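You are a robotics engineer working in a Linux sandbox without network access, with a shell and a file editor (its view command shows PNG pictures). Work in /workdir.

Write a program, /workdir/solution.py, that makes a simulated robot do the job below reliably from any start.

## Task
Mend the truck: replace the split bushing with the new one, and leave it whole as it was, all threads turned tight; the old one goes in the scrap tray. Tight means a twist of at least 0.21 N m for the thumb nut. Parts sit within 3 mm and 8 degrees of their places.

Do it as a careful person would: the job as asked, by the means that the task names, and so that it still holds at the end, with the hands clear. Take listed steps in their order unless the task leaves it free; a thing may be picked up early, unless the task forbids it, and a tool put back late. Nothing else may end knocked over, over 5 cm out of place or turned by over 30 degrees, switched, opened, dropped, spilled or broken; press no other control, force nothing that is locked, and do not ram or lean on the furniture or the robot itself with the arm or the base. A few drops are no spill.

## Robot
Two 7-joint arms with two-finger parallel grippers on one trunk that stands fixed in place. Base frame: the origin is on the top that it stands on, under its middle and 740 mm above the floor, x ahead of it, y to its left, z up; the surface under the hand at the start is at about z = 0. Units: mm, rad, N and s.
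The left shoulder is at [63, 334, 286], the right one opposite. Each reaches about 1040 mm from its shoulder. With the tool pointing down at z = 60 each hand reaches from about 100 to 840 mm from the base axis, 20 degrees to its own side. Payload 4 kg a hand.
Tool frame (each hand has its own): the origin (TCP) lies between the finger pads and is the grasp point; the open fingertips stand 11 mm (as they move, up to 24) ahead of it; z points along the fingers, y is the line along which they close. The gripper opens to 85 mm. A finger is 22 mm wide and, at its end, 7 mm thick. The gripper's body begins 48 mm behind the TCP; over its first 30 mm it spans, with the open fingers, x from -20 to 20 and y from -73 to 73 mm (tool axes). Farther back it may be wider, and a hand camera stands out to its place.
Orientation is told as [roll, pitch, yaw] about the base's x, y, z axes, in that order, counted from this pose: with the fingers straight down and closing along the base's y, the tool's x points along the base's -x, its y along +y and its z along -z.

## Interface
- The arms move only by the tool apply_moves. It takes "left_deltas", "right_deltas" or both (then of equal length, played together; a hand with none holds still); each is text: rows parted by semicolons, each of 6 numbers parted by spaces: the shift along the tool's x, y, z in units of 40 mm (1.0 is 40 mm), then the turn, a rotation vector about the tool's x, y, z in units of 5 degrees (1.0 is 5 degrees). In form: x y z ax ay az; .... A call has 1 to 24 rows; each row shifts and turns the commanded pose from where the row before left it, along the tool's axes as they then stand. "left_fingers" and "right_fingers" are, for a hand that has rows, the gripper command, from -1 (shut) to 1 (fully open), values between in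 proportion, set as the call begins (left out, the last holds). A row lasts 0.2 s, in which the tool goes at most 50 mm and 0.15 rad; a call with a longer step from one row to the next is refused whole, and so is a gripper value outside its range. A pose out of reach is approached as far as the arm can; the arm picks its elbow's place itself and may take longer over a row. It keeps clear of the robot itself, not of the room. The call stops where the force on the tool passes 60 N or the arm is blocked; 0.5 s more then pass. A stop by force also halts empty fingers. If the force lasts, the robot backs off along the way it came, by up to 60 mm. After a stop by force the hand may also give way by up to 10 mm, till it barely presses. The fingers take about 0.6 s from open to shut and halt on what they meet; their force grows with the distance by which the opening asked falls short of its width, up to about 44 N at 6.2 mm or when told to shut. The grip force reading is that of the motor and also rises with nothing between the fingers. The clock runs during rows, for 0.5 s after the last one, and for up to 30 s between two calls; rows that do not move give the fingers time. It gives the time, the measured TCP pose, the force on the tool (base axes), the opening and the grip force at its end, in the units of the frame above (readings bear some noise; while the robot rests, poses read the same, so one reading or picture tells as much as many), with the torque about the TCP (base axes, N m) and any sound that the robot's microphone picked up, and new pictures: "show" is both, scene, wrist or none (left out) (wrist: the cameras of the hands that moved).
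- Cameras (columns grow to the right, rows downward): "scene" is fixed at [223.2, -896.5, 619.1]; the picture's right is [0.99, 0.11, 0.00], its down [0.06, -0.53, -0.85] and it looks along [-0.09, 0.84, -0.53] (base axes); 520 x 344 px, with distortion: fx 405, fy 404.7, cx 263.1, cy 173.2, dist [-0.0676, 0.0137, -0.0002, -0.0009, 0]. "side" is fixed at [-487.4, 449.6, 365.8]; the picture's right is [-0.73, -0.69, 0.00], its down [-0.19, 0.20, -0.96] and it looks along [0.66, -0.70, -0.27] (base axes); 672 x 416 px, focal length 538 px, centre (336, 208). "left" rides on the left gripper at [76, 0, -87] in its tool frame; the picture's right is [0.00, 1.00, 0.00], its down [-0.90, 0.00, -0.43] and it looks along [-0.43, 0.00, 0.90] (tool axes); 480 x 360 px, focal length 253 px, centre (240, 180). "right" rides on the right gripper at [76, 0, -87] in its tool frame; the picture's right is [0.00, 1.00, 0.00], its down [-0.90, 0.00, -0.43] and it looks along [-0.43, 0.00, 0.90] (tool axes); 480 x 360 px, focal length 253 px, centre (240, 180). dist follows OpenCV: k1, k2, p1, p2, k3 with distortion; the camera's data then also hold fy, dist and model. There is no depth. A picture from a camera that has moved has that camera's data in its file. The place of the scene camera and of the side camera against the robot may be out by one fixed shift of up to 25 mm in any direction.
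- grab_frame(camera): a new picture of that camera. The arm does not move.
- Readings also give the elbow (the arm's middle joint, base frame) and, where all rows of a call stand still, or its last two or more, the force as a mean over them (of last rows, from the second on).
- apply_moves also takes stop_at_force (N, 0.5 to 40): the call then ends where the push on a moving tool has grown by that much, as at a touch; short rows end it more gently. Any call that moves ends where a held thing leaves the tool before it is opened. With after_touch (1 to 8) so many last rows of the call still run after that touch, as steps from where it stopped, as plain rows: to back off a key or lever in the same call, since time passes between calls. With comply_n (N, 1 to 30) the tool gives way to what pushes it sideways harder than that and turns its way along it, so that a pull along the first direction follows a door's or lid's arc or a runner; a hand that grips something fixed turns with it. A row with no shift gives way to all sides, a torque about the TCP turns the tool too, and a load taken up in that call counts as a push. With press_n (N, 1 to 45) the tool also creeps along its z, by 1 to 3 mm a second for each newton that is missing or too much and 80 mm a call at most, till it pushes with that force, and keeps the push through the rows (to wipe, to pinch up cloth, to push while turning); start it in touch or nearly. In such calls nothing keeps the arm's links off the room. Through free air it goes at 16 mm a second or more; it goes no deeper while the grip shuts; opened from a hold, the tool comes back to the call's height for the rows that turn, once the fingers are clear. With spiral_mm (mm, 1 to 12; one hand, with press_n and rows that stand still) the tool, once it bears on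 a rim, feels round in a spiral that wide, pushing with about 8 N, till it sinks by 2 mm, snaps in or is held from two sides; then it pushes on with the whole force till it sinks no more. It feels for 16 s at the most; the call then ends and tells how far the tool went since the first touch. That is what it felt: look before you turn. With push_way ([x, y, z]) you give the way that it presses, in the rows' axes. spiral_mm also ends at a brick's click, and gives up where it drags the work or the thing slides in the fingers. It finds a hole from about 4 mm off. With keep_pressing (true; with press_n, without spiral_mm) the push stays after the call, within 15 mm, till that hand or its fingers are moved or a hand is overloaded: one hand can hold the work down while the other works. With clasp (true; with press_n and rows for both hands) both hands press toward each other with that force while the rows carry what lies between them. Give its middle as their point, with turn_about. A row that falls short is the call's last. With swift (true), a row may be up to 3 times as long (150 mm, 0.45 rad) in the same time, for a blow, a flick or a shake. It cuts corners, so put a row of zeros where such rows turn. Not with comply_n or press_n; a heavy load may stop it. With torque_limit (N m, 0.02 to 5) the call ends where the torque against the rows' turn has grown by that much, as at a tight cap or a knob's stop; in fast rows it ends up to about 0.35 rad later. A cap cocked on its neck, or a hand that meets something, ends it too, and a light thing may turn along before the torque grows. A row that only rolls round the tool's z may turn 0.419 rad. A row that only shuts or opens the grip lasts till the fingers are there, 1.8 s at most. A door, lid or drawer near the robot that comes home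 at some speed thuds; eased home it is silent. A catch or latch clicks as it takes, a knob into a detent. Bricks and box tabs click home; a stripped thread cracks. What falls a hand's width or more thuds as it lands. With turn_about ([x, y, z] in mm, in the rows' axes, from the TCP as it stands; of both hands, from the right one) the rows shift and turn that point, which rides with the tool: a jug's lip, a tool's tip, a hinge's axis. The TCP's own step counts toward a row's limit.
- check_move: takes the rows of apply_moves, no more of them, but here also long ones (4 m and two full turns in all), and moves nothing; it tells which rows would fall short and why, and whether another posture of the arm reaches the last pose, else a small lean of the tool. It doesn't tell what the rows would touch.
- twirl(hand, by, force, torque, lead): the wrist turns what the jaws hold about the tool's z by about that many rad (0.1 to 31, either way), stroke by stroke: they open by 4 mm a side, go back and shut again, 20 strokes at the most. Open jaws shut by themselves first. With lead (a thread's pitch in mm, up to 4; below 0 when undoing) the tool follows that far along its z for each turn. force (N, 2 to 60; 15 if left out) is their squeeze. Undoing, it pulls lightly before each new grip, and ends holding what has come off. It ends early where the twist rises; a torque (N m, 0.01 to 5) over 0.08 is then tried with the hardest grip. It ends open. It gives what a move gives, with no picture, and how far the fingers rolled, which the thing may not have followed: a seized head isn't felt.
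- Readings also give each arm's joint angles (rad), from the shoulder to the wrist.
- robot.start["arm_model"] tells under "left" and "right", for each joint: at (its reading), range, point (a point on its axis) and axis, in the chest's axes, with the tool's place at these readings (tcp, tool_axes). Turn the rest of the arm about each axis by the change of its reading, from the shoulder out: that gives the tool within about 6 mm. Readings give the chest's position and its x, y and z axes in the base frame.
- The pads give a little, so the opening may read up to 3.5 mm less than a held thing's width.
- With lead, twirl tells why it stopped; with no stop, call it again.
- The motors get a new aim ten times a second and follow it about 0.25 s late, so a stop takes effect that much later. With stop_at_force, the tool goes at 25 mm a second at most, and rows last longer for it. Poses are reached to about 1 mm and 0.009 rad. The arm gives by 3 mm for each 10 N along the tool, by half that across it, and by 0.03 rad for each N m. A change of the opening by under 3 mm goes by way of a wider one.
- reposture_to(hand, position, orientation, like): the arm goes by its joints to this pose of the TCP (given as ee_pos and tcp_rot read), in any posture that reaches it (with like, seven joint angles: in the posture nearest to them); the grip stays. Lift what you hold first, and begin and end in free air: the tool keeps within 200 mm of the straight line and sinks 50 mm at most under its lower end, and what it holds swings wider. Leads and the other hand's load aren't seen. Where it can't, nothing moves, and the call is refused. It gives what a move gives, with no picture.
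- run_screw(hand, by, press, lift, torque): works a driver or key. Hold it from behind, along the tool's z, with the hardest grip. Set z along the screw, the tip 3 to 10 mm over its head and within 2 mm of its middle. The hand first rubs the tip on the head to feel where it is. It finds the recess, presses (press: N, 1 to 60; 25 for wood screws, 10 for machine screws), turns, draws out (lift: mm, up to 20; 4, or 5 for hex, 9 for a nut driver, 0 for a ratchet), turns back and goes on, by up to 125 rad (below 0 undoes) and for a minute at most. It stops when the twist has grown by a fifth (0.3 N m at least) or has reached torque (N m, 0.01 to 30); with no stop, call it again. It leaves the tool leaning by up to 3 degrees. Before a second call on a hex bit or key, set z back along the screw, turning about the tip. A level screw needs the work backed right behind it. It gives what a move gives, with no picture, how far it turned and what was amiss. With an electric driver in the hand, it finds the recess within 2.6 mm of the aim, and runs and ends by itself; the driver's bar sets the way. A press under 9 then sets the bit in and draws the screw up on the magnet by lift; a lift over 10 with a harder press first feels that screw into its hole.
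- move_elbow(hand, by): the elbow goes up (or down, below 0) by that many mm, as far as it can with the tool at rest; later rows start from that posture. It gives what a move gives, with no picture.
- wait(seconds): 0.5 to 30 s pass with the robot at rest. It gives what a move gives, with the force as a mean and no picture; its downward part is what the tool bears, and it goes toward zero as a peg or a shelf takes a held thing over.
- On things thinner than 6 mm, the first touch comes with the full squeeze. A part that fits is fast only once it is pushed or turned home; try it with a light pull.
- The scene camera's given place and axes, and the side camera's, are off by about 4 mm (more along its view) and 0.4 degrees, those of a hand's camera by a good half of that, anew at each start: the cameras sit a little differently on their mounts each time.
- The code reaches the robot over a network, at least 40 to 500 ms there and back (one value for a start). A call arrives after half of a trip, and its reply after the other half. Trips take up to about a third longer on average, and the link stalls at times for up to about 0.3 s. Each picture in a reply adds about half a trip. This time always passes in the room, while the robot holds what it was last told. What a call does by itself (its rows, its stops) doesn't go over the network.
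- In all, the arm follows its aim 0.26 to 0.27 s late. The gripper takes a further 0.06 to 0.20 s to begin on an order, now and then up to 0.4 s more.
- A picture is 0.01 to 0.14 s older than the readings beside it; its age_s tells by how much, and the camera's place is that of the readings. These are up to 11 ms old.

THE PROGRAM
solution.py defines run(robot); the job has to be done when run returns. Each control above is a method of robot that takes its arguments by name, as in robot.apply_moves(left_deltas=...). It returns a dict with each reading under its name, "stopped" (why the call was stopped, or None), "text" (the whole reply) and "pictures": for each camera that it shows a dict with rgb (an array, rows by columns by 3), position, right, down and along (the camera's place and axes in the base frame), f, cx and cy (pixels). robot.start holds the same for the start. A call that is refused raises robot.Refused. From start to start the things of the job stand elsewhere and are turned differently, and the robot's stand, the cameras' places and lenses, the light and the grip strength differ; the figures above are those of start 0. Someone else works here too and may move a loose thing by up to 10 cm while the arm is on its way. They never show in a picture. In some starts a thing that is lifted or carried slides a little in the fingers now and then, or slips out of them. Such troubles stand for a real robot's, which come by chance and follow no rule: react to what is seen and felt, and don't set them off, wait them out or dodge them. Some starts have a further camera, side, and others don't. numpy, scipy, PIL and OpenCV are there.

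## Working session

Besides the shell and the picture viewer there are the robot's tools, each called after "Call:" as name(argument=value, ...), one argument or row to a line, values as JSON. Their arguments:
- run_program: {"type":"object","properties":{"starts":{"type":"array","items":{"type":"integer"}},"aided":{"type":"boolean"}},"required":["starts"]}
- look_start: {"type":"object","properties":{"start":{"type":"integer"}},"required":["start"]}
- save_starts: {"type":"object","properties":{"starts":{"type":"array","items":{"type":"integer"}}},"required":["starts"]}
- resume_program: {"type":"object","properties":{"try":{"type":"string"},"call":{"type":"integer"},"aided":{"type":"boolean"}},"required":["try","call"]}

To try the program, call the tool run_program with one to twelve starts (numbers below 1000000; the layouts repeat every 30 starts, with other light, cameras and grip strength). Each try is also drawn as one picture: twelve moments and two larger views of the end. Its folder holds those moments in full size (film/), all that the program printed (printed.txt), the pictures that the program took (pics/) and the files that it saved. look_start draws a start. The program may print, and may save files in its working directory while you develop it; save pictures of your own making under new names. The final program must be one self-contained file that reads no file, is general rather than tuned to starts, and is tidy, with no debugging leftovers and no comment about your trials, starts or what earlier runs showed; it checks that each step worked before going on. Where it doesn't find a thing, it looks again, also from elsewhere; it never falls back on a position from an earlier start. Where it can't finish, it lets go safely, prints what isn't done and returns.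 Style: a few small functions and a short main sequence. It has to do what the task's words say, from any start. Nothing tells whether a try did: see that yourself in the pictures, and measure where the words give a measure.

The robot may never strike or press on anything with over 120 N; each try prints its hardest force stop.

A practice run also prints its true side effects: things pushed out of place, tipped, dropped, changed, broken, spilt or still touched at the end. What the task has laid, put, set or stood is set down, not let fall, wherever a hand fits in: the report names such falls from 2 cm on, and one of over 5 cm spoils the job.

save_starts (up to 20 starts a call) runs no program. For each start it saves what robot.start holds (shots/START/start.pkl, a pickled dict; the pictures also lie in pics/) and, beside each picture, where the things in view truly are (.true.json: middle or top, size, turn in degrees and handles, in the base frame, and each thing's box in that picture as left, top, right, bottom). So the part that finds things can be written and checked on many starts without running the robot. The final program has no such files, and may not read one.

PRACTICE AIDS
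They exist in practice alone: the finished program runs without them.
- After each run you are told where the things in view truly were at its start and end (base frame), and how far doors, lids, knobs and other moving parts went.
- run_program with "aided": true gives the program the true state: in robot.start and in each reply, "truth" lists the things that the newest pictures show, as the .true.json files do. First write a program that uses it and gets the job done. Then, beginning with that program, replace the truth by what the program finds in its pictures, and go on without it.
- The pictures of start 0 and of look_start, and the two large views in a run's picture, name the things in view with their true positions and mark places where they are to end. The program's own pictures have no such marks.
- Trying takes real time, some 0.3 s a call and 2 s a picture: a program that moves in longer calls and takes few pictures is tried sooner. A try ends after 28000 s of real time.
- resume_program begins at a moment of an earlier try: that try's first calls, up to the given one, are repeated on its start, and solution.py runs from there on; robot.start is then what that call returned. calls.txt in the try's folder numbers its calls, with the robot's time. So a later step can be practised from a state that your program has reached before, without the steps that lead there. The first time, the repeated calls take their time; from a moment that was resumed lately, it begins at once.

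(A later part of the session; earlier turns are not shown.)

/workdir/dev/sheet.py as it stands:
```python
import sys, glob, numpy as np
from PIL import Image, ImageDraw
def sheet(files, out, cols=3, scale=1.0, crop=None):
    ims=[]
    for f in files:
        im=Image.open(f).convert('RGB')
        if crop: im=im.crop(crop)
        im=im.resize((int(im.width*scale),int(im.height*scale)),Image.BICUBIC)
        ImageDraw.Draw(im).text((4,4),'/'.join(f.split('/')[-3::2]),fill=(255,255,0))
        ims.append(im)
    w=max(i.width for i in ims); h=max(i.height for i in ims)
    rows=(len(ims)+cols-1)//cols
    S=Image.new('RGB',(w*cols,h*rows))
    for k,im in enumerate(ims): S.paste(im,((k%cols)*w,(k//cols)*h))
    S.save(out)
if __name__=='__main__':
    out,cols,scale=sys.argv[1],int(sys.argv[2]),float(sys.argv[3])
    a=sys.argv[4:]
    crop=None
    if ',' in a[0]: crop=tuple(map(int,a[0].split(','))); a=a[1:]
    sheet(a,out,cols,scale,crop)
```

```bash
cd /workdir && ls runs/011_start23/pics | head -100 && wc runs/011_start23/printed.txt && cut -c1-260 runs/011_start23/printed.txt | head -150
```

```text
136_right.json
136_right.png
145_right.json
145_right.png
146_right.json
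146_right.png
149_right.json
149_right.png
158_right.json
158_right.png
162_right.json
162_right.png
165_right.json
165_right.png
168_right.json
168_right.png
173_right.json
173_right.png
178_right.json
178_right.png
180_right.json
180_right.png
185_right.json
185_right.png
193_right.json
193_right.png
198_right.json
198_right.png
200_right.json
200_right.png
207_right.json
207_right.png
215_right.json
215_right.png
  204  5650 29475 runs/011_start23/printed.txt
 199.6 grip   r at [ 345.8 -431.3   65.8] err [ 0.   0.  -0.1] yaw 45.1 F [-0.04 -0.22  0.28] T [0.   0.01 0.02] w 38.5 q [-0.52  0.46 -0.23  2.29  0.27  0.42 -2.29] 
 200.7 go     r at [ 346.6 -430.9  141. ] err [0.2 0.4 1. ] yaw 45.1 F [-0.7 -0.7  0.2] T [0.01 0.   0.  ] w 38.5 q [-0.61  0.27 -0.32  2.2   0.13  0.69 -2.16] 
 203.5 go     r at [ 452.8 -672.2  132.5] err [0.58 1.15 0.47] yaw 45.6 F [ 0.3  0.  -0.3] T [0.02 0.   0.01] w 38.5 q [-1.07  0.71 -0.38  1.49  0.04  0.97 -1.59] 
 205.3 go     r at [ 447.2 -678.3   77.1] err [0.27 0.47 0.9 ] yaw 45.6 F [ 0.4  0.1 -0.6] T [ 0.   -0.01 -0.01] w 38.5 q [-1.07  0.8  -0.35  1.54  0.04  0.84 -1.56] 
 206.2 settle r at [ 447.5 -678.9   76.2] err [0.78 0.25 0.71] yaw 45.6 F [0.1 0.9 0.2] T [0.01 0.01 0.01] w 38.5 q [-1.07  0.8  -0.35  1.54  0.04  0.84 -1.56] 
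 207.0 settle r at [ 446.2 -679.4   76.2] err [-0.07 -0.35  0.71] yaw 45.6 F [-0.5  0.2  0. ] T [-0.02  0.   -0.01] w 38.5 q [-1.07  0.8  -0.35  1.54  0.04  0.84 -1.56] 
 207.9 settle r at [ 447.6 -678.7   76.1] err [ 0.75 -0.15  0.61] yaw 45.6 F [ 0.  -0.3 -0.4] T [0.01 0.01 0.01] w 38.5 q [-1.07  0.8  -0.35  1.54  0.04  0.84 -1.56] 
 208.7 settle r at [ 447.5 -678.8   76. ] err [ 1.18 -0.19  0.43] yaw 45.6 F [-0.3 -0.8  0.5] T [-0.04  0.    0.02] w 38.5 q [-1.07  0.8  -0.35  1.54  0.04  0.84 -1.56] 
 211.2 go     r at [ 452.7 -673.7   42.7] err [ 0.48 -0.35  0.67] yaw 45.6 F [ 0.3  0.5 -0.4] T [0.02 0.04 0.01] w 38.5 q [-1.05  0.85 -0.33  1.56  0.05  0.77 -1.56] 
      TRUE wheel hanger ([430.0, -696.0, 28.0], -44.0, 25, [-19.0, 76.0])
 212.4 grip   r at [ 452.7 -673.8   42.8] err [ 0.48 -0.45  0.77] yaw 45.6 F [-0.04 -0.17  0.41] T [0.27 0.33 0.01] w 23.5 q [-1.05  0.85 -0.33  1.56  0.05  0.77 -1.56] 
      TRUE wheel hanger ([431.0, -696.0, 28.0], -45.0, 25, [-19.0, 76.0])
 213.6 go     r at [ 452.9 -673.8   72.3] err [ 0.68 -0.45  0.27] yaw 45.6 F [ 0.3  0.5 -3.9] T [ 0.05 -0.07 -0.02] w 23.5 q [-1.06  0.81 -0.36  1.54  0.05  0.83 -1.58] 
      TRUE wheel hanger ([431.0, -696.0, 58.0], -44.0, 25, [10.0, 105.0])
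 215.1 go     r at [ 452.5 -674.2  150.7] err [-0.4 -0.4  0.7] yaw 45.1 F [ 0.2  0.8 -4.1] T [ 0.1  -0.07  0.02] w 23.5 q [-0.65  0.67 -0.09  1.44  0.3   1.09 -1.93] 
      TRUE wheel hanger ([428.0, -699.0, 151.0], -45.0, 0, [118.0, 184.0])
 218.2 go     r at [ 387.9 -390.1  136.2] err [0.31 0.01 1.42] yaw 45.1 F [ 0.7 -0.1 -3.4] T [ 0.1  -0.05 -0.01] w 23.5 q [-0.15  0.41 -0.15  2.01  0.28  0.9  -2.54] 
      TRUE wheel hanger ([363.0, -415.0, 136.0], -45.0, 0, [103.0, 170.0])
 219.1 go     r at [ 385.3 -387.5  110.3] err [ 0.54 -0.22  0.52] yaw 45.1 F [ 0.3  0.3 -4.7] T [ 0.08 -0.07  0.01] w 23.5 q [-0.16  0.46 -0.17  2.04  0.32  0.82 -2.59] 
 221.0 down   r at [ 384.8 -388.1  106.8] err [ 0.04 -0.82  7.02] yaw 45.1 F [ 0.7 -0.2 -3. ] T [ 0.03 -0.01  0.03] w 23.5 q [-0.15  0.47 -0.16  2.05  0.32  0.81 -2.6 ] ["stopped in row 6 (right hand): the force on the tool changed by as much as was asked; the
      TRUE wheel hanger ([360.0, -413.0, 107.0], -45.0, 0, [74.0, 140.0])
 221.9 nudge  r at [ 384.8 -388.1  106.8] err [0.  0.  0.7] yaw 45.1 F [-1.  -0.4 -2.9] T [ 0.   -0.09  0.  ] w 23.5 q [-0.15  0.47 -0.16  2.05  0.32  0.81 -2.6 ] 
 223.1        r at [ 384.8 -388.1  106.8] err [0.  0.  0.7] yaw 45.1 F [ 0.16  0.21 -3.23] T [ 0.05 -0.01  0.  ] w 23.5 q [-0.15  0.47 -0.16  2.05  0.32  0.81 -2.6 ] 
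      TRUE wheel hanger ([360.0, -413.0, 107.0], -45.0, 0, [74.0, 140.0])
 224.0 nudge  r at [ 384.8 -388.1  106.6] err [0.  0.  1.2] yaw 45.0 F [-0.3  0.4  0.1] T [-0.04  0.04 -0.01] w 23.5 q [-0.15  0.47 -0.16  2.05  0.32  0.81 -2.6 ] 
 225.2        r at [ 384.8 -388.1  106.6] err [0.  0.  1.2] yaw 45.0 F [ 0.05  0.24 -0.7 ] T [-0.08  0.03 -0.01] w 23.5 q [-0.15  0.47 -0.16  2.05  0.32  0.81 -2.6 ] 
      TRUE wheel hanger ([360.0, -413.0, 107.0], -45.0, 0, [74.0, 140.0])
 226.0 nudge  r at [ 384.9 -388.   106.3] err [0.1 0.1 1.6] yaw 45.0 F [0.  0.2 2.3] T [-0.19  0.14 -0.01] w 23.5 q [-0.14  0.47 -0.16  2.04  0.33  0.82 -2.61] 
 227.3        r at [ 384.9 -388.   106.3] err [0.1 0.1 1.6] yaw 45.0 F [0.02 0.76 2.46] T [-0.19  0.16  0.02] w 23.5 q [-0.14  0.47 -0.16  2.04  0.33  0.82 -2.61] 
      TRUE wheel hanger ([360.0, -413.0, 107.0], -45.0, 0, [73.0, 140.0])
 228.1 nudge  r at [ 384.9 -388.   106.3] err [0.1 0.1 2.3] yaw 45.0 F [0.8 0.3 2.7] T [-0.21  0.15 -0.04] w 23.5 q [-0.14  0.47 -0.16  2.04  0.33  0.82 -2.61] 
 229.3        r at [ 384.8 -388.   106.3] err [0.  0.1 2.3] yaw 45.0 F [0.29 0.23 2.35] T [-0.22  0.16  0.03] w 23.5 q [-0.14  0.47 -0.16  2.04  0.33  0.82 -2.61] 
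      TRUE wheel hanger ([360.0, -413.0, 107.0], -45.0, 0, [73.0, 140.0])
 235.5 spiral r at [ 386.  -391.2   76.7] err [  1.2  -3.1 -27.3] yaw 46.0 F [ 0.52  0.41 -1.39] T [ 0.03 -0.16 -0.1 ] w 23.5 q [-0.28  0.49 -0.19  2.15  0.27  0.58 -2.45] ['the right tool went since the first touch: [1.1, -3.0, -29.6]', 'stopped in row 3 (rig
      TRUE wheel hanger ([362.0, -416.0, 72.0], -44.0, 8, [33.0, 111.0])
 236.8        r at [ 386.  -391.2   76.7] err [0. 0. 0.] yaw 46.2 F [ 0.09  0.29 -3.6 ] T [ 0.04 -0.13 -0.12] w 23.5 q [-0.28  0.49 -0.19  2.15  0.27  0.58 -2.45] 
 238.3 grip   r at [ 386.  -391.1   76.7] err [0.  0.1 0. ] yaw 46.2 F [-0.15  0.09 -0.33] T [ 0.01  0.02 -0.01] w 36.0 q [-0.28  0.49 -0.19  2.15  0.27  0.58 -2.45] 
      TRUE wheel hanger ([362.0, -416.0, 72.0], -44.0, 8, [33.0, 111.0])
 239.6 go     r at [ 393.8 -383.3  126.3] err [0.15 0.15 0.79] yaw 45.1 F [ 0.3  0.5 -0.1] T [-0.01  0.01 -0.02] w 36.0 q [-0.13  0.44 -0.15  2.    0.28  0.89 -2.56] 
      TRUE wheel hanger ([362.0, -416.0, 72.0], -44.0, 8, [33.0, 111.0])
 240.8 go     r at [ 347.6 -431.4  140.8] err [ 1.2 -0.1  0.8] yaw 45.2 F [-0.7  0.   0.6] T [0.03 0.01 0.  ] w 41.8 q [-0.55  0.27 -0.26  2.2   0.11  0.69 -2.14] 
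 242.6 go     r at [ 319.8 -598.4  139.8] err [-0.6  0.8 -0.2] yaw 45.3 F [ 0.6  0.2 -0.6] T [-0.02  0.01  0.01] w 41.8 q [-0.94  0.39 -0.18  1.99  0.1   0.77 -1.65] 
 243.8 go     r at [ 320.5 -599.    50.1] err [0.1 0.2 0.1] yaw 45.3 F [0.  0.1 0. ] T [-0.01  0.    0.01] w 41.8 q [-0.89  0.58 -0.12  2.08  0.14  0.49 -1.69] 
 245.1 go     r at [ 320.6 -599.2   25. ] err [0.2 0.  0.3] yaw 45.3 F [ 0.   0.9 -1.2] T [-0.01  0.05 -0.03] w 41.8 q [-0.89  0.65 -0.12  2.09  0.18  0.41 -1.73] 
 246.4 grip   r at [ 320.5 -599.    24.8] err [0.1 0.2 0.1] yaw 45.3 F [-0.12  0.   -0.03] T [-0.01 -0.01 -0.05] w 24.3 q [-0.89  0.65 -0.12  2.09  0.18  0.41 -1.73] 
 247.9 go     r at [ 321.4 -599.2  130.9] err [1.  0.  0.9] yaw 45.3 F [ 0.3 -0.1 -0.1] T [-0.01 -0.01  0.  ] w 24.3 q [-0.92  0.41 -0.16  2.    0.1   0.74 -1.65] 
 249.6 go     r at [ 345.9 -432.2  130. ] err [-0.5 -0.9 -0. ] yaw 45.3 F [-0.3 -0.4  0.1] T [ 0.03 -0.02 -0.02] w 24.3 q [-0.52  0.29 -0.21  2.21  0.11  0.65 -2.12] 
 250.4 go     r at [ 345.7 -431.6  122.5] err [-0.7 -0.3 -0.2] yaw 45.3 F [-0.3 -0.3 -0.4] T [0.   0.04 0.01] w 24.3 q [-0.51  0.3  -0.21  2.23  0.11  0.62 -2.13] 
 251.3 settle r at [ 346.5 -431.3  122.5] err [-0.46 -0.24 -0.36] yaw 45.3 F [-0.1  0.3 -0.8] T [ 0.03 -0.04  0.03] w 24.3 q [-0.51  0.31 -0.21  2.22  0.11  0.62 -2.13] 
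 252.1        r at [ 346.4 -431.3  122.4] err [-0.56 -0.24 -0.46] yaw 45.3 F [-0.08  0.19  0.3 ] T [ 0.02 -0.02  0.  ] w 24.3 q [-0.51  0.31 -0.21  2.22  0.11  0.62 -2.13] 
      TRUE cone bushing ([347.0, -431.0, 104.0], -44.0, 1, [98.0, 110.0])
 254.3 down   r at [ 346.9 -430.9  118.1] err [-0.06  0.16  3.24] yaw 45.3 F [ 0.1 -1.2  0.9] T [0.02 0.01 0.02] w 24.3 q [-0.5   0.32 -0.2   2.23  0.12  0.61 -2.14] ["stopped in row 8 (right hand): the force on the tool changed by as much as was asked; the co
      TRUE cone bushing ([347.0, -431.0, 99.0], -44.0, 1, [93.0, 106.0])
 274.9 spiral r at [ 346.3 -430.9   88.6] err [ -0.6   0.  -29.5] yaw 46.0 F [0.06 0.37 3.81] T [0.   0.01 0.  ] w 24.3 q [-0.47  0.38 -0.15  2.29  0.11  0.46 -2.1 ] ['the right tool went since the first touch: [-0.7, 0.4, -0.7]']
      TRUE cone bushing ([347.0, -431.0, 70.0], -43.0, 4, [63.0, 76.0])
 276.1 grip   r at [ 345.6 -430.2   87.2] err [-0.7  0.7 -1.4] yaw 46.0 F [-0.09 -0.61  0.84] T [0.   0.01 0.  ] w 41.4 q [-0.47  0.38 -0.15  2.29  0.11  0.45 -2.11] 
 277.1 go     r at [ 346.1 -430.6  139.1] err [-0.3  0.7 -0.9] yaw 45.1 F [ 0.4 -0.4 -0.7] T [-0.01  0.    0.02] w 41.4 q [-0.47  0.26 -0.16  2.2   0.07  0.68 -2.09] 
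      TRUE cone bushing ([346.0, -431.0, 69.0], -43.0, 5, [62.0, 76.0])
 278.8 go     r at [ 270.4 -569.1  138.6] err [-0.2  1.2 -1.4] yaw 45.2 F [-0.6 -0.3  0.2] T [0.   0.01 0.04] w 41.4 q [-0.92  0.29 -0.08  2.16  0.04  0.7  -1.54] 
 280.0 go     r at [ 270.1 -569.7   48.1] err [-0.5  0.6 -1.9] yaw 45.2 F [-0.2  0.1 -0.4] T [ 0.02  0.01 -0.01] w 41.4 q [-0.88  0.52 -0.04  2.26  0.05  0.36 -1.55] 
 280.9 settle r at [ 270.3 -569.6   50.3] err [-0.7   1.18 -1.22] yaw 45.2 F [-0.7  0.   0.2] T [ 0.01 -0.01 -0.02] w 41.4 q [-0.88  0.51 -0.04  2.26  0.05  0.37 -1.55] 
 281.8 settle r at [ 270.7 -570.5   50.2] err [-0.54  0.84 -1.08] yaw 45.2 F [-0.3 -0.4 -0.2] T [ 0.01  0.   -0.03] w 41.4 q [-0.88  0.51 -0.04  2.26  0.05  0.37 -1.55] 
 283.0 go     r at [ 270.1 -568.8   22.7] err [-0.5  1.5 -2. ] yaw 45.2 F [0.2 0.3 0.8] T [ 0.    0.01 -0.01] w 41.4 q [-0.87  0.59 -0.02  2.28  0.05  0.27 -1.55] 
 284.2 grip   r at [ 270.4 -569.4   23.7] err [-0.2  0.9 -1. ] yaw 45.2 F [ 0.33 -0.55  1.97] T [-0.01 -0.05  0.  ] w 26.7 q [-0.87  0.59 -0.02  2.28  0.05  0.27 -1.55] 
 285.5 go     r at [ 270.1 -570.   128.2] err [-0.5  0.3 -1.8] yaw 45.2 F [ 0.2 -0.6 -0.6] T [0.05 0.01 0.02] w 26.7 q [-0.92  0.31 -0.08  2.18  0.04  0.66 -1.54] 
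 287.8 go     r at [ 347.8 -432.3  128.7] err [ 1.4 -1.  -1.3] yaw 45.1 F [-0.6 -0.2 -0.3] T [-0.01  0.01 -0.03] w 26.7 q [-0.44  0.29 -0.12  2.21  0.06  0.65 -2.07] 
 288.7 go     r at [ 346.9 -431.8  120.9] err [ 0.5 -0.5 -1.8] yaw 45.1 F [ 0.2  0.1 -0.4] T [0.   0.   0.01] w 26.7 q [-0.43  0.31 -0.11  2.22  0.06  0.62 -2.08] 
 290.4 settle r at [ 346.5 -430.7  122.4] err [ 0.5   0.2  -1.74] yaw 45.1 F [-0.6 -0.5  0.3] T [-0.02  0.    0.01] w 26.7 q [-0.43  0.3  -0.11  2.22  0.06  0.62 -2.08] 
 291.2 settle r at [ 346.6 -430.8  122.4] err [ 0.68  0.58 -1.98] yaw 45.1 F [ 0.2 -0.6 -1.1] T [-0.02 -0.03 -0.02] w 26.7 q [-0.43  0.3  -0.11  2.22  0.06  0.62 -2.08] 
 292.0 settle r at [ 346.6 -430.8  122.4] err [ 0.84  0.98 -2.22] yaw 45.1 F [-0.5 -0.6  0.1] T [-0.01  0.    0.05] w 26.7 q [-0.43  0.3  -0.11  2.22  0.06  0.62 -2.08] 
 292.9 settle r at [ 345.4 -431.3  123.6] err [-0.2   0.88 -1.26] yaw 45.1 F [ 0.3 -0.9  0.4] T [ 0.   -0.02 -0.01] w 26.7 q [-0.43  0.3  -0.11  2.22  0.06  0.63 -2.08] 
 293.7        r at [ 346.  -432.3  123. ] err [ 0.4  -0.12 -1.86] yaw 45.1 F [ 0.07  0.02 -0.16] T [-0.03  0.02  0.  ] w 26.7 q [-0.44  0.3  -0.11  2.22  0.06  0.63 -2.07] 
      TRUE thick washer ([346.0, -433.0, 102.0], -44.0, 0, [99.0, 106.0])
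 296.0 down   r at [ 346.7 -431.1  116.8] err [ 1.1   1.08 -0.06] yaw 45.1 F [0.9 0.  0.3] T [ 0.03 -0.01 -0.02] w 26.7 q [-0.43  0.32 -0.11  2.23  0.06  0.6  -2.08] ["stopped in row 8 (right hand): the force on the tool changed by as much as was asked; the co
      TRUE thick washer ([346.0, -432.0, 96.0], -44.0, 0, [93.0, 99.0])
 305.8 spiral r at [ 346.6 -430.3   99.3] err [ -0.1   0.8 -17.5] yaw 44.9 F [1.39 1.44 3.06] T [ 0.01  0.03 -0.04] w 26.7 q [-0.4   0.36 -0.08  2.26  0.07  0.53 -2.1 ] ['the right tool went since the first touch: [-0.1, 1.2, -0.7]', 'stopped in row 3 (right h
      TRUE thick washer ([346.0, -431.0, 79.0], -44.0, 4, [75.0, 83.0])
 307.1 grip   r at [ 346.6 -430.3   99.3] err [0. 0. 0.] yaw 44.9 F [-0.05 -0.26  0.15] T [ 0.01  0.03 -0.03] w 41.5 q [-0.4   0.36 -0.08  2.26  0.07  0.53 -2.1 ] 
 307.9 go     r at [ 347.  -430.6  140.1] err [0.6 0.7 0.1] yaw 44.9 F [ 0.6 -0.3  0.1] T [ 0.02 -0.02  0.  ] w 41.5 q [-0.42  0.26 -0.09  2.2   0.03  0.68 -2.05] 
      TRUE thick washer ([346.0, -431.0, 78.0], -44.0, 5, [74.0, 83.0])
 309.4 go     r at [ 298.2 -529.3  140. ] err [-1.1  0.6  0. ] yaw 44.9 F [ 0.1  0.2 -0.6] T [-0.02  0.02 -0.01] w 41.5 q [-0.71  0.27 -0.01  2.18 -0.01  0.69 -1.65] 
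 310.6 go     r at [ 298.6 -529.1   50.1] err [-0.7  0.8  0.1] yaw 45.0 F [ 0.1  0.5 -0.2] T [0.03 0.01 0.01] w 41.5 q [-0.72  0.5  -0.02  2.28  0.03  0.36 -1.68] 
 311.4 settle r at [ 299.  -530.3   50.4] err [-0.86  0.24  0.48] yaw 45.0 F [-0.1  1.  -0.3] T [-0.01  0.03 -0.01] w 41.5 q [-0.72  0.5  -0.02  2.28  0.03  0.36 -1.68] 
 312.3 settle r at [ 299.8 -529.7   50.1] err [-0.3   0.52  0.5 ] yaw 45.0 F [-0.8 -1.   0. ] T [ 0.05  0.   -0.03] w 41.5 q [-0.72  0.5  -0.02  2.28  0.03  0.36 -1.68] 
 313.1 settle r at [ 299.7 -529.8   49. ] err [ 0.    0.58 -0.52] yaw 45.0 F [ 0.1 -0.2  0.4] T [0.03 0.03 0.  ] w 41.5 q [-0.72  0.51 -0.02  2.28  0.02  0.35 -1.68] 
 313.9 settle r at [ 299.  -530.1   50.3] err [-0.38  0.36 -0.02] yaw 45.0 F [-0.2 -0.3 -0.2] T [ 0.02 -0.02  0.04] w 41.5 q [-0.72  0.5  -0.02  2.28  0.02  0.36 -1.68] 
 315.0 go     r at [ 299.  -529.2   31.2] err [-0.3  0.7 -0.1] yaw 45.0 F [-0.6  0.1  0.3] T [ 0.   -0.01 -0.01] w 41.5 q [-0.71  0.56 -0.01  2.3   0.02  0.29 -1.68] 
 316.6 grip   r at [ 299.  -529.1   31.3] err [-0.3  0.8  0. ] yaw 45.0 F [-0.04 -0.07  0.52] T [ 0.   -0.03  0.03] w 29.7 q [-0.71  0.56 -0.01  2.3   0.02  0.29 -1.68] 
 317.8 go     r at [ 299.  -529.1  130.5] err [-0.3  0.8  0.5] yaw 45.0 F [-0.5  0.3 -0.5] T [ 0.    0.03 -0.04] w 29.7 q [-0.7   0.29 -0.    2.2   0.    0.66 -1.66] 
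 319.9 go     r at [ 346.3 -430.9  129.6] err [-0.1  0.4 -0.4] yaw 45.0 F [-0.1 -0.5 -1.4] T [ 0.01 -0.03 -0.01] w 29.7 q [-0.41  0.28 -0.08  2.22  0.03  0.65 -2.05] 
 321.5 go     r at [ 346.2 -430.8  129.6] err [-0.2  0.5  0.3] yaw 45.0 F [ 0.1 -0.1  0.5] T [-0.02  0.02 -0.02] w 29.7 q [-0.41  0.28 -0.08  2.22  0.03  0.65 -2.05] 
 322.3 settle r at [ 346.2 -430.8  129.6] err [-0.36  0.9   0.54] yaw 45.0 F [ 0.5  0.2 -1.4] T [0.02 0.02 0.02] w 29.7 q [-0.41  0.28 -0.08  2.22  0.03  0.65 -2.05] 
 323.2 settle r at [ 346.8 -431.9  129.5] err [0.08 0.2  0.68] yaw 45.0 F [-0.7  0.4 -0.4] T [ 0.   -0.02 -0.01] w 29.7 q [-0.41  0.28 -0.08  2.22  0.03  0.65 -2.05] 
 324.0 settle r at [ 346.  -430.8  129.2] err [-0.4   0.82  0.54] yaw 45.0 F [-0.6  0.2 -0.5] T [ 0.01  0.   -0.03] w 29.7 q [-0.41  0.28 -0.08  2.22  0.04  0.64 -2.05] 
 324.8 settle r at [ 346.7 -431.8  129.2] err [-0.02  0.22  0.46] yaw 45.0 F [-0.5  0.6 -0.1] T [ 0.03 -0.01  0.  ] w 29.7 q [-0.41  0.28 -0.08  2.22  0.03  0.64 -2.05] 
 325.7        r at [ 346.6 -431.7  129.2] err [-0.12  0.32  0.46] yaw 45.0 F [ 0.26  0.03 -0.49] T [-0.04  0.02  0.01] w 29.7 q [-0.41  0.28 -0.08  2.22  0.03  0.64 -2.05] 
      TRUE thumb nut ([346.0, -432.0, 106.0], 169.0, 1, [98.0, 114.0])
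 328.0 down   r at [ 346.8 -431.6  120.8] err [0.08 0.42 0.06] yaw 45.0 F [-0.6  0.9  0.5] T [-0.02  0.02 -0.02] w 29.7 q [-0.41  0.3  -0.07  2.23  0.04  0.61 -2.05] 
      TRUE thumb nut ([347.0, -432.0, 98.0], 169.0, 1, [89.0, 106.0])
 345.4 spiral r at [ 347.5 -431.5  119. ] err [ 0.78  0.52 -1.74] yaw 45.4 F [-0.69 -0.38  4.32] T [0.01 0.15 0.02] w 29.7 q [-0.38  0.31 -0.04  2.22  0.02  0.62 -2.03] ['the right tool went since the first touch: [0.8, -0.2, -0.2]']
      TRUE thumb nut ([347.0, -431.0, 96.0], 169.0, 1, [88.0, 104.0])
 346.9 grip   r at [ 347.3 -431.6  118.9] err [-0.2 -0.1 -0.1] yaw 45.5 F [-0.06 -0.06  0.11] T [ 0.01 -0.02  0.  ] w 39.8 q [-0.38  0.31 -0.04  2.22  0.02  0.62 -2.03] 
 347.7 go     r at [ 350.6 -432.   117.9] err [ 4.2 -0.7 -1. ] yaw 45.0 F [-0.1  0.5 -0.2] T [-0.02  0.02 -0.01] w 39.8 q [-0.38  0.31 -0.04  2.23  0.01  0.6  -2.03] 
 352.7 roll   r at [ 351.1 -432.1  117.9] err [ 4.7 -0.8 -1. ] yaw -62.8 F [ 0.  -0.4  0.2] T [0.01 0.01 0.03] w 39.8 q [-1.2   0.66 -1.23  2.2   0.84  0.88  1.48] 
 354.0 grip   r at [ 348.1 -433.7  118.2] err [ 1.7 -2.4 -0.7] yaw -62.8 F [-3.83 -1.9   1.14] T [-0.08  0.12  0.04] w 30.0 q [-1.2   0.65 -1.23  2.21  0.84  0.89  1.48] 
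 354.8 nudge  r at [ 348.1 -433.7  118.2] err [ 1.7  -2.4   0.35] yaw -62.8 F [-5.8 -3.2  3.5] T [-0.05  0.14  0.01] w 30.0 q [-1.2   0.65 -1.23  2.2   0.84  0.89  1.48] 
 358.5 roll   r at [ 348.4 -429.7  116.8] err [ 2.    1.6  -1.05] yaw 45.0 F [-6.5  3.2  1.8] T [ 0.04  0.01 -0.01] w 30.0 q [ 0.63  0.72  1.47  2.27 -0.89  1.01 -0.97] 
      TRUE thumb nut ([346.0, -431.0, 95.0], -83.0, 0, [87.0, 103.0])
 360.5 grip   r at [ 348.3 -429.7  116.8] err [ 1.9   1.6  -1.05] yaw 45.0 F [ 0.03 -0.2   0.12] T [-0.01 -0.02  0.03] w 39.3 q [ 0.63  0.72  1.47  2.27 -0.89  1.01 -0.97] 
 364.8 roll   r at [ 351.5 -432.   116.5] err [ 5.1  -0.7  -1.35] yaw -62.6 F [ 0.1 -0.5  1. ] T [-0.02  0.   -0.03] w 39.3 q [-0.64  0.34 -0.37  2.22  0.2   0.6   2.18] 
 365.8 grip   r at [ 347.6 -433.2  116.4] err [ 1.2  -1.9  -1.45] yaw -62.8 F [-4.58 -2.88  1.17] T [-0.11  0.18 -0.01] w 29.1 q [-0.64  0.34 -0.36  2.23  0.21  0.61  2.17] 
 366.6 nudge  r at [ 347.6 -433.2  116.4] err [ 1.2 -1.9 -0.4] yaw -62.8 F [-5.8 -3.5  0.9] T [-0.06  0.15  0.03] w 29.1 q [-0.64  0.34 -0.36  2.23  0.21  0.61  2.17] 
 371.4 roll   r at [ 347.7 -430.1  115.5] err [ 1.3  1.2 -1.3] yaw 45.1 F [-8.   3.9  2.6] T [ 0.14  0.06 -0.01] w 28.2 q [ 0.63  0.78  1.53  2.27 -0.94  1.08 -0.9 ] 
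      TRUE thumb nut ([346.0, -431.0, 94.0], 45.0, 0, [86.0, 102.0])
 373.4 grip   r at [ 347.6 -430.   115.5] err [ 1.2  1.3 -1.3] yaw 45.1 F [-0.12 -0.03  0.14] T [ 0.01  0.   -0.01] w 40.7 q [ 0.63  0.78  1.53  2.27 -0.94  1.08 -0.9 ] 
 377.4 roll   r at [ 351.1 -431.8  116. ] err [ 4.7 -0.5 -0.8] yaw -62.7 F [-0.5 -0.5 -0.6] T [ 0.03 -0.02  0.01] w 40.7 q [-1.12  0.55 -1.05  2.21  0.7   0.76  1.64] 
 378.6 grip   r at [ 347.5 -433.3  115.6] err [ 1.1 -2.  -1.2] yaw -62.9 F [-4.01 -2.34  1.1 ] T [-0.07  0.13 -0.01] w 28.4 q [-1.12  0.55 -1.04  2.21  0.7   0.76  1.64] 
 379.4 nudge  r at [ 347.5 -433.3  115.6] err [ 1.1  -2.   -0.15] yaw -62.9 F [-6.  -3.8  4. ] T [-0.06  0.11 -0.03] w 28.4 q [-1.12  0.55 -1.04  2.21  0.7   0.76  1.64] 
 383.2 roll   r at [ 348.1 -430.   114.6] err [ 1.7   1.3  -1.15] yaw 45.4 F [-6.9  3.5  2.6] T [ 0.04  0.11 -0.01] w 28.4 q [ 0.64  0.82  1.57  2.27 -0.96  1.12 -0.86] 
      TRUE thumb nut ([346.0, -431.0, 93.0], 153.0, 0, [85.0, 101.0])
 384.7 grip   r at [ 348.1 -430.   114.5] err [ 1.7   1.3  -1.25] yaw 45.3 F [-0.35  0.26 -0.11] T [0.01 0.01 0.  ] w 40.0 q [ 0.64  0.82  1.57  2.27 -0.96  1.12 -0.86] 
 388.2 roll   r at [ 351.7 -432.5  115.4] err [ 5.3  -1.2  -0.35] yaw -62.6 F [-0.8  0.  -0.3] T [-0.01 -0.05  0.01] w 40.0 q [-1.25  0.94 -1.52  2.21  1.07  1.16  1.21] 
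 389.5 grip   r at [ 347.9 -434.4  115. ] err [ 1.5  -3.1  -0.75] yaw -62.7 F [-5.16 -2.36  1.24] T [-0.06  0.19  0.02] w 28.4 q [-1.25  0.93 -1.52  2.21  1.06  1.17  1.21] 
 390.3 nudge  r at [ 347.9 -434.4  115. ] err [ 1.5 -3.1  0.3] yaw -62.7 F [-7.5 -3.5  5. ] T [-0.04  0.19  0.03] w 28.4 q [-1.25  0.93 -1.52  2.21  1.06  1.17  1.21] 
 394.4 roll   r at [ 348.5 -429.4  113.1] err [ 2.1  1.9 -1.6] yaw 45.4 F [-5.7  4.1 -0.1] T [ 0.06  0.08 -0.02] w 28.4 q [ 0.64  0.83  1.56  2.27 -0.97  1.12 -0.86] 
      TRUE thumb nut ([346.0, -431.0, 92.0], -98.0, 0, [84.0, 100.0])
 396.4 grip   r at [ 348.5 -429.4  113.1] err [ 2.1  1.9 -1.6] yaw 45.1 F [ 0.03  0.12 -0.1 ] T [0.02 0.03 0.01] w 40.7 q [ 0.64  0.83  1.56  2.27 -0.97  1.12 -0.86] 
 400.1 roll   r at [ 351.7 -432.2  113.6] err [ 5.3 -0.9 -1.1] yaw -62.7 F [-0.7  0.4  0.7] T [ 0.02 -0.03  0.03] w 40.7 q [-1.25  0.94 -1.52  2.21  1.08  1.17  1.2 ] 
 401.3 grip   r at [ 347.7 -433.9  113.5] err [ 1.3 -2.6 -1.2] yaw -62.8 F [-5.25 -2.46  0.95] T [-0.04  0.11  0.01] w 28.5 q [-1.25  0.94 -1.52  2.21  1.07  1.17  1.2 ] 
 402.2 nudge  r at [ 347.7 -433.9  113.5] err [ 1.3  -2.6  -0.15] yaw -62.8 F [-7.5 -3.3  4.7] T [-0.05  0.12  0.02] w 28.5 q [-1.25  0.94 -1.52  2.22  1.07  1.17  1.2 ] 
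 406.7 roll   r at [ 348.5 -429.6  112. ] err [ 2.1   1.7  -1.65] yaw 45.4 F [-6.1  4.7  0.9] T [0.05 0.14 0.04] w 28.5 q [ 0.63  0.83  1.56  2.27 -0.97  1.12 -0.85] 
      TRUE thumb nut ([346.0, -431.0, 91.0], 10.0, 0, [83.0, 99.0])
 408.4 grip   r at [ 348.5 -429.6  112. ] err [ 2.1   1.7  -1.65] yaw 45.3 F [0.08 0.07 0.11] T [ 0.02 -0.01 -0.01] w 40.6 q [ 0.63  0.83  1.56  2.27 -0.97  1.12 -0.86] 
 412.1 roll   r at [ 351.7 -432.7  112.9] err [ 5.3  -1.4  -0.75] yaw -62.6 F [-0.1  0.5  0.7] T [0.03 0.01 0.  ] w 40.6 q [-1.25  0.95 -1.52  2.21  1.07  1.17  1.21] 
 413.3 grip   r at [ 347.9 -434.4  113. ] err [ 1.5  -3.1  -0.65] yaw -62.7 F [-4.64 -2.64  1.42] T [-0.02  0.1   0.01] w 28.5 q [-1.25  0.94 -1.52  2.21  1.07  1.18  1.21] 
 414.2 nudge  r at [ 348.  -434.4  113. ] err [ 1.6 -3.1  0.4] yaw -62.7 F [-7.6 -3.   4.1] T [-0.01  0.05 -0.01] w 28.5 q [-1.25  0.94 -1.52  2.21  1.07  1.18  1.21] 
 418.3 roll   r at [ 348.2 -429.6  110.7] err [ 1.8  1.7 -1.9] yaw 45.3 F [-6.4  2.  -0.7] T [ 0.08 -0.01  0.08] w 28.5 q [ 0.63  0.83  1.56  2.28 -0.98  1.12 -0.85] 
      TRUE thumb nut ([346.0, -431.0, 90.0], 118.0, 0, [82.0, 98.0])
 420.3 grip   r at [ 348.1 -429.6  110.7] err [ 1.7  1.7 -1.9] yaw 45.1 F [ 0.25  0.02 -0.04] T [-0.01  0.01 -0.01] w 40.6 q [ 0.63  0.83  1.56  2.28 -0.98  1.12 -0.85] 
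 424.0 roll   r at [ 351.7 -432.3  112. ] err [ 5.3 -1.  -0.6] yaw -62.8 F [ 0.2  0.  -0.8] T [ 0.02 -0.03 -0.02] w 40.6 q [-1.25  0.94 -1.52  2.21  1.08  1.16  1.2 ] 
 425.2 grip   r at [ 347.8 -433.9  111.3] err [ 1.4 -2.6 -1.3] yaw -62.8 F [-5.03 -2.67  1.4 ] T [-0.02  0.11  0.03] w 28.6 q [-1.25  0.94 -1.51  2.21  1.07  1.17  1.2 ] 
 426.1 nudge  r at [ 347.8 -433.9  111.3] err [ 1.4  -2.6  -0.25] yaw -62.8 F [-6.9 -3.5  5.3] T [-0.06  0.12  0.02] w 28.6 q [-1.25  0.94 -1.51  2.21  1.07  1.17  1.2 ] 
 427.3 roll   r at [ 346.8 -434.   111.2] err [ 0.4  -2.7  -0.35] yaw -85.8 F [0.5 0.5 0. ] T [ 0.01  0.   -0.05] w 28.6 q [-1.21  0.73 -1.29  2.21  0.93  0.94  0.98] ['stopped in row 2 (right hand): the torque grew by the amount asked; the commanded pose is n
      TRUE thumb nut ([346.0, -431.0, 90.0], 95.0, 0, [82.0, 98.0])
 428.5 roll   r at [ 346.6 -434.1  111.2] err [-0.2 -0.1  0. ] yaw -89.0 F [-0.87 -0.86 -0.04] T [-0.03  0.    0.02] w 28.6 q [-1.21  0.72 -1.28  2.21  0.92  0.93  0.94] 
      TRUE thumb nut ([346.0, -431.0, 90.0], 92.0, 0, [82.0, 98.0])
 429.7 roll   r at [ 346.4 -434.1  111.2] err [-0.4 -0.1  0. ] yaw -92.4 F [-0.38  0.25  0.05] T [ 0.03 -0.01  0.04] w 28.6 q [-1.21  0.71 -1.27  2.21  0.9   0.92  0.9 ] 
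      TRUE thumb nut ([346.0, -431.0, 90.0], 88.0, 0, [82.0, 98.0])
 431.0 roll   r at [ 346.3 -434.1  111.2] err [-0.5 -0.1  0. ] yaw -95.9 F [-1.09 -0.59  0.22] T [-0.01  0.03  0.05] w 28.6 q [-1.2   0.7  -1.25  2.21  0.89  0.91  0.85] 
      TRUE thumb nut ([346.0, -431.0, 90.0], 85.0, 0, [82.0, 98.0])
```

```bash
cd /workdir && tail -56 runs/011_start23/printed.txt | cut -c1-420 | grep -v "^$" ; cd runs/011_start23/pics && python3 ../../../dev/sheet.py ../../../viz/s.png 3 1.3 145_right.png 146_right.png 149_right.png 158_right.png 162_right.png 178_right.png; ls ..; cat ../*.txt | tail -0
```

```text
 431.0 roll   r at [ 346.3 -434.1  111.2] err [-0.5 -0.1  0. ] yaw -95.9 F [-1.09 -0.59  0.22] T [-0.01  0.03  0.05] w 28.6 q [-1.2   0.7  -1.25  2.21  0.89  0.91  0.85] 
      TRUE thumb nut ([346.0, -431.0, 90.0], 85.0, 0, [82.0, 98.0])
 432.3 roll   r at [ 346.  -434.1  111.1] err [-0.8 -0.1 -0.1] yaw -99.2 F [-0.08 -0.15  0.28] T [-0.02 -0.03  0.08] w 28.6 q [-1.2   0.69 -1.24  2.21  0.88  0.9   0.81] 
      TRUE thumb nut ([346.0, -431.0, 90.0], 81.0, 0, [82.0, 98.0])
 433.6 roll   r at [ 345.9 -434.   111.1] err [-0.9  0.  -0.1] yaw -102.6 F [-0.53  0.03  0.1 ] T [ 0.03 -0.03  0.11] w 28.6 q [-1.19  0.68 -1.22  2.21  0.87  0.88  0.76] 
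      TRUE thumb nut ([346.0, -431.0, 90.0], 78.0, 0, [82.0, 98.0])
 434.8 roll   r at [ 345.7 -434.   111. ] err [-1.1  0.  -0.2] yaw -106.3 F [-2.24  2.18  0.47] T [-0.01  0.01  0.08] w 28.6 q [-1.19  0.66 -1.21  2.21  0.85  0.87  0.71] 
      TRUE thumb nut ([346.0, -431.0, 90.0], 74.0, 0, [82.0, 98.0])
 436.0 roll   r at [ 345.5 -434.   111. ] err [-1.3  0.  -0.2] yaw -109.7 F [-3.51  1.33  1.07] T [ 0.04 -0.03  0.06] w 28.6 q [-1.18  0.65 -1.19  2.21  0.84  0.86  0.67] 
      TRUE thumb nut ([346.0, -431.0, 90.0], 71.0, 0, [82.0, 98.0])
 437.2 roll   r at [ 345.6 -434.1  111.2] err [-1.2 -0.1  0. ] yaw -112.9 F [-3.65  1.6   0.96] T [ 0.   -0.07  0.02] w 28.6 q [-1.18  0.64 -1.18  2.21  0.83  0.85  0.63] 
      TRUE thumb nut ([346.0, -431.0, 90.0], 68.0, 0, [82.0, 98.0])
 438.5 roll   r at [ 345.5 -434.   111.2] err [-1.3  0.   0. ] yaw -116.5 F [-3.69  0.61  1.4 ] T [ 0.   -0.07  0.06] w 28.6 q [-1.16  0.63 -1.16  2.21  0.81  0.84  0.58] 
      TRUE thumb nut ([346.0, -431.0, 90.0], 64.0, 0, [82.0, 98.0])
 439.7 roll   r at [ 345.3 -433.9  111.2] err [-1.5  0.1  0. ] yaw -120.1 F [-4.02  0.94  1.35] T [ 0.06 -0.05  0.03] w 28.6 q [-1.16  0.63 -1.15  2.21  0.81  0.83  0.52] 
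      TRUE thumb nut ([346.0, -431.0, 90.0], 60.0, 0, [81.0, 98.0])
 441.0 roll   r at [ 345.2 -433.8  111.2] err [-1.6  0.2  0. ] yaw -123.4 F [-3.18  1.54  1.35] T [-0.02  0.    0.06] w 28.6 q [-1.15  0.62 -1.13  2.21  0.8   0.83  0.48] 
      TRUE thumb nut ([346.0, -431.0, 90.0], 57.0, 0, [81.0, 98.0])
 442.2 roll   r at [ 345.1 -433.7  111.1] err [-1.7  0.3 -0.1] yaw -126.9 F [-3.85  0.95  0.62] T [ 0.02 -0.01  0.04] w 28.6 q [-1.15  0.6  -1.11  2.21  0.78  0.81  0.43] 
      TRUE thumb nut ([346.0, -431.0, 89.0], 54.0, 0, [81.0, 98.0])
 443.5 roll   r at [ 344.7 -433.7  110.9] err [-2.1  0.3 -0.3] yaw -130.1 F [-3.96  1.8   1.44] T [0.06 0.05 0.03] w 28.6 q [-1.14  0.59 -1.1   2.21  0.77  0.81  0.39] 
      TRUE thumb nut ([346.0, -431.0, 89.0], 50.0, 0, [81.0, 98.0])
 444.7 roll   r at [ 344.5 -433.6  110.9] err [-2.3  0.4 -0.3] yaw -133.9 F [-3.18  0.79  0.95] T [0.14 0.12 0.06] w 28.6 q [-1.13  0.58 -1.08  2.22  0.76  0.79  0.34] 
      TRUE thumb nut ([346.0, -431.0, 89.0], 47.0, 0, [81.0, 97.0])
 445.9 roll   r at [ 344.4 -433.5  110.9] err [-2.4  0.5 -0.3] yaw -137.3 F [-4.36  2.77  1.63] T [0.21 0.07 0.08] w 28.6 q [-1.12  0.57 -1.06  2.22  0.74  0.78  0.3 ] 
      TRUE thumb nut ([346.0, -431.0, 89.0], 43.0, 0, [81.0, 97.0])
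 447.2 roll   r at [ 344.3 -433.3  110.8] err [-2.5  0.7 -0.4] yaw -140.7 F [-5.65  1.98  2.46] T [0.04 0.21 0.07] w 28.6 q [-1.11  0.56 -1.05  2.22  0.73  0.77  0.25] 
      TRUE thumb nut ([346.0, -431.0, 89.0], 40.0, 0, [81.0, 97.0])
 448.4 roll   r at [ 344.2 -433.2  110.8] err [-2.6  0.8 -0.4] yaw -144.0 F [-5.56  2.2   2.25] T [0.02 0.2  0.1 ] w 28.6 q [-1.1   0.55 -1.03  2.22  0.71  0.76  0.21] 
      TRUE thumb nut ([346.0, -431.0, 89.0], 37.0, 0, [81.0, 97.0])
 449.6 roll   r at [ 344.5 -433.   110.8] err [-2.3  1.  -0.4] yaw -147.4 F [-4.99  2.1   1.82] T [0.15 0.15 0.06] w 28.6 q [-1.1   0.56 -1.03  2.22  0.72  0.77  0.14] 
      TRUE thumb nut ([346.0, -431.0, 89.0], 33.0, 0, [81.0, 97.0])
 450.9 roll   r at [ 344.3 -432.9  110.8] err [-2.5  1.1 -0.4] yaw -150.6 F [-6.29  4.01  2.44] T [0.17 0.14 0.  ] w 28.6 q [-1.09  0.55 -1.02  2.22  0.7   0.76  0.1 ] 
      TRUE thumb nut ([346.0, -431.0, 89.0], 30.0, 0, [81.0, 97.0])
 452.1 roll   r at [ 344.3 -432.8  110.8] err [-2.5  1.2 -0.4] yaw -154.1 F [-6.49  3.48  2.5 ] T [0.2  0.08 0.09] w 28.6 q [-1.08  0.54 -1.    2.22  0.69  0.75  0.06] 
      TRUE thumb nut ([346.0, -431.0, 89.0], 27.0, 0, [81.0, 97.0])
 453.4 roll   r at [ 344.3 -432.7  110.8] err [-2.5  1.3 -0.4] yaw -157.7 F [-6.8   3.76  3.  ] T [0.21 0.06 0.1 ] w 28.6 q [-1.07  0.53 -0.98  2.21  0.67  0.75  0.02] 
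      TRUE thumb nut ([346.0, -431.0, 89.0], 23.0, 0, [81.0, 97.0])
 454.6 roll   r at [ 344.3 -432.5  110.8] err [-2.5  1.5 -0.4] yaw -161.2 F [-6.39  3.13  2.28] T [0.18 0.08 0.11] w 28.6 q [-1.06  0.52 -0.96  2.21  0.65  0.74 -0.03] 
      TRUE thumb nut ([346.0, -431.0, 89.0], 20.0, 0, [81.0, 97.0])
 455.8 roll   r at [ 344.2 -432.4  110.7] err [-2.6  1.6 -0.5] yaw -164.7 F [-6.01  4.16  2.18] T [0.19 0.07 0.08] w 28.6 q [-1.05  0.52 -0.95  2.21  0.64  0.73 -0.07] 
      TRUE thumb nut ([346.0, -431.0, 89.0], 16.0, 0, [81.0, 97.0])
 457.1 roll   r at [ 344.1 -432.2  110.7] err [-2.7  1.8 -0.5] yaw -168.1 F [-6.5   3.57  2.3 ] T [0.02 0.17 0.07] w 28.6 q [-1.04  0.51 -0.93  2.22  0.63  0.72 -0.12] 
      TRUE thumb nut ([346.0, -431.0, 89.0], 13.0, 0, [81.0, 97.0])
 458.3 roll   r at [ 344.1 -432.1  110.7] err [-2.7  1.9 -0.5] yaw -171.3 F [-4.8   4.67  2.84] T [0.21 0.02 0.05] w 28.6 q [-1.03  0.5  -0.91  2.22  0.61  0.71 -0.15] 
      TRUE thumb nut ([346.0, -431.0, 89.0], 10.0, 0, [81.0, 97.0])
 459.5 roll   r at [ 344.1 -431.9  110.6] err [-2.7  2.1 -0.6] yaw -174.9 F [-4.63  4.75  2.  ] T [0.1  0.05 0.11] w 28.9 q [-1.02  0.49 -0.89  2.22  0.59  0.7  -0.2 ] 
      TRUE thumb nut ([346.0, -431.0, 89.0], 6.0, 0, [81.0, 97.0])
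 460.8 roll   r at [ 344.1 -431.5  110.5] err [-2.7  2.5 -0.7] yaw -178.1 F [-5.52  6.67  2.9 ] T [0.33 0.09 0.07] w 28.9 q [-1.01  0.48 -0.87  2.22  0.58  0.7  -0.24] 
      TRUE thumb nut ([346.0, -431.0, 89.0], 3.0, 0, [81.0, 97.0])
 462.0 roll   r at [ 344.1 -431.3  110.5] err [-2.7  2.7 -0.7] yaw 178.3 F [-5.54  6.32  3.17] T [0.3  0.06 0.08] w 28.9 q [-0.99  0.48 -0.85  2.22  0.57  0.69 -0.29] 
      TRUE thumb nut ([346.0, -431.0, 89.0], -1.0, 0, [81.0, 97.0])
 463.2 roll   r at [ 344.1 -431.1  110.5] err [-2.7  2.9 -0.7] yaw 174.9 F [-5.82  6.21  3.21] T [0.3  0.08 0.07] w 28.9 q [-0.98  0.47 -0.83  2.22  0.55  0.68 -0.34] 
      TRUE thumb nut ([346.0, -431.0, 89.0], -4.0, 0, [81.0, 97.0])
 464.5 roll   r at [ 344.2 -431.   110.5] err [-2.6  3.  -0.7] yaw 171.6 F [-5.    6.09 -0.04] T [ 0.27  0.01 -0.01] w 28.9 q [-0.97  0.46 -0.82  2.22  0.54  0.68 -0.38] 
      TRUE thumb nut ([346.0, -431.0, 89.0], -7.0, 0, [81.0, 97.0])
calls.txt
film
film.png
pics
printed.txt
solution.py
```

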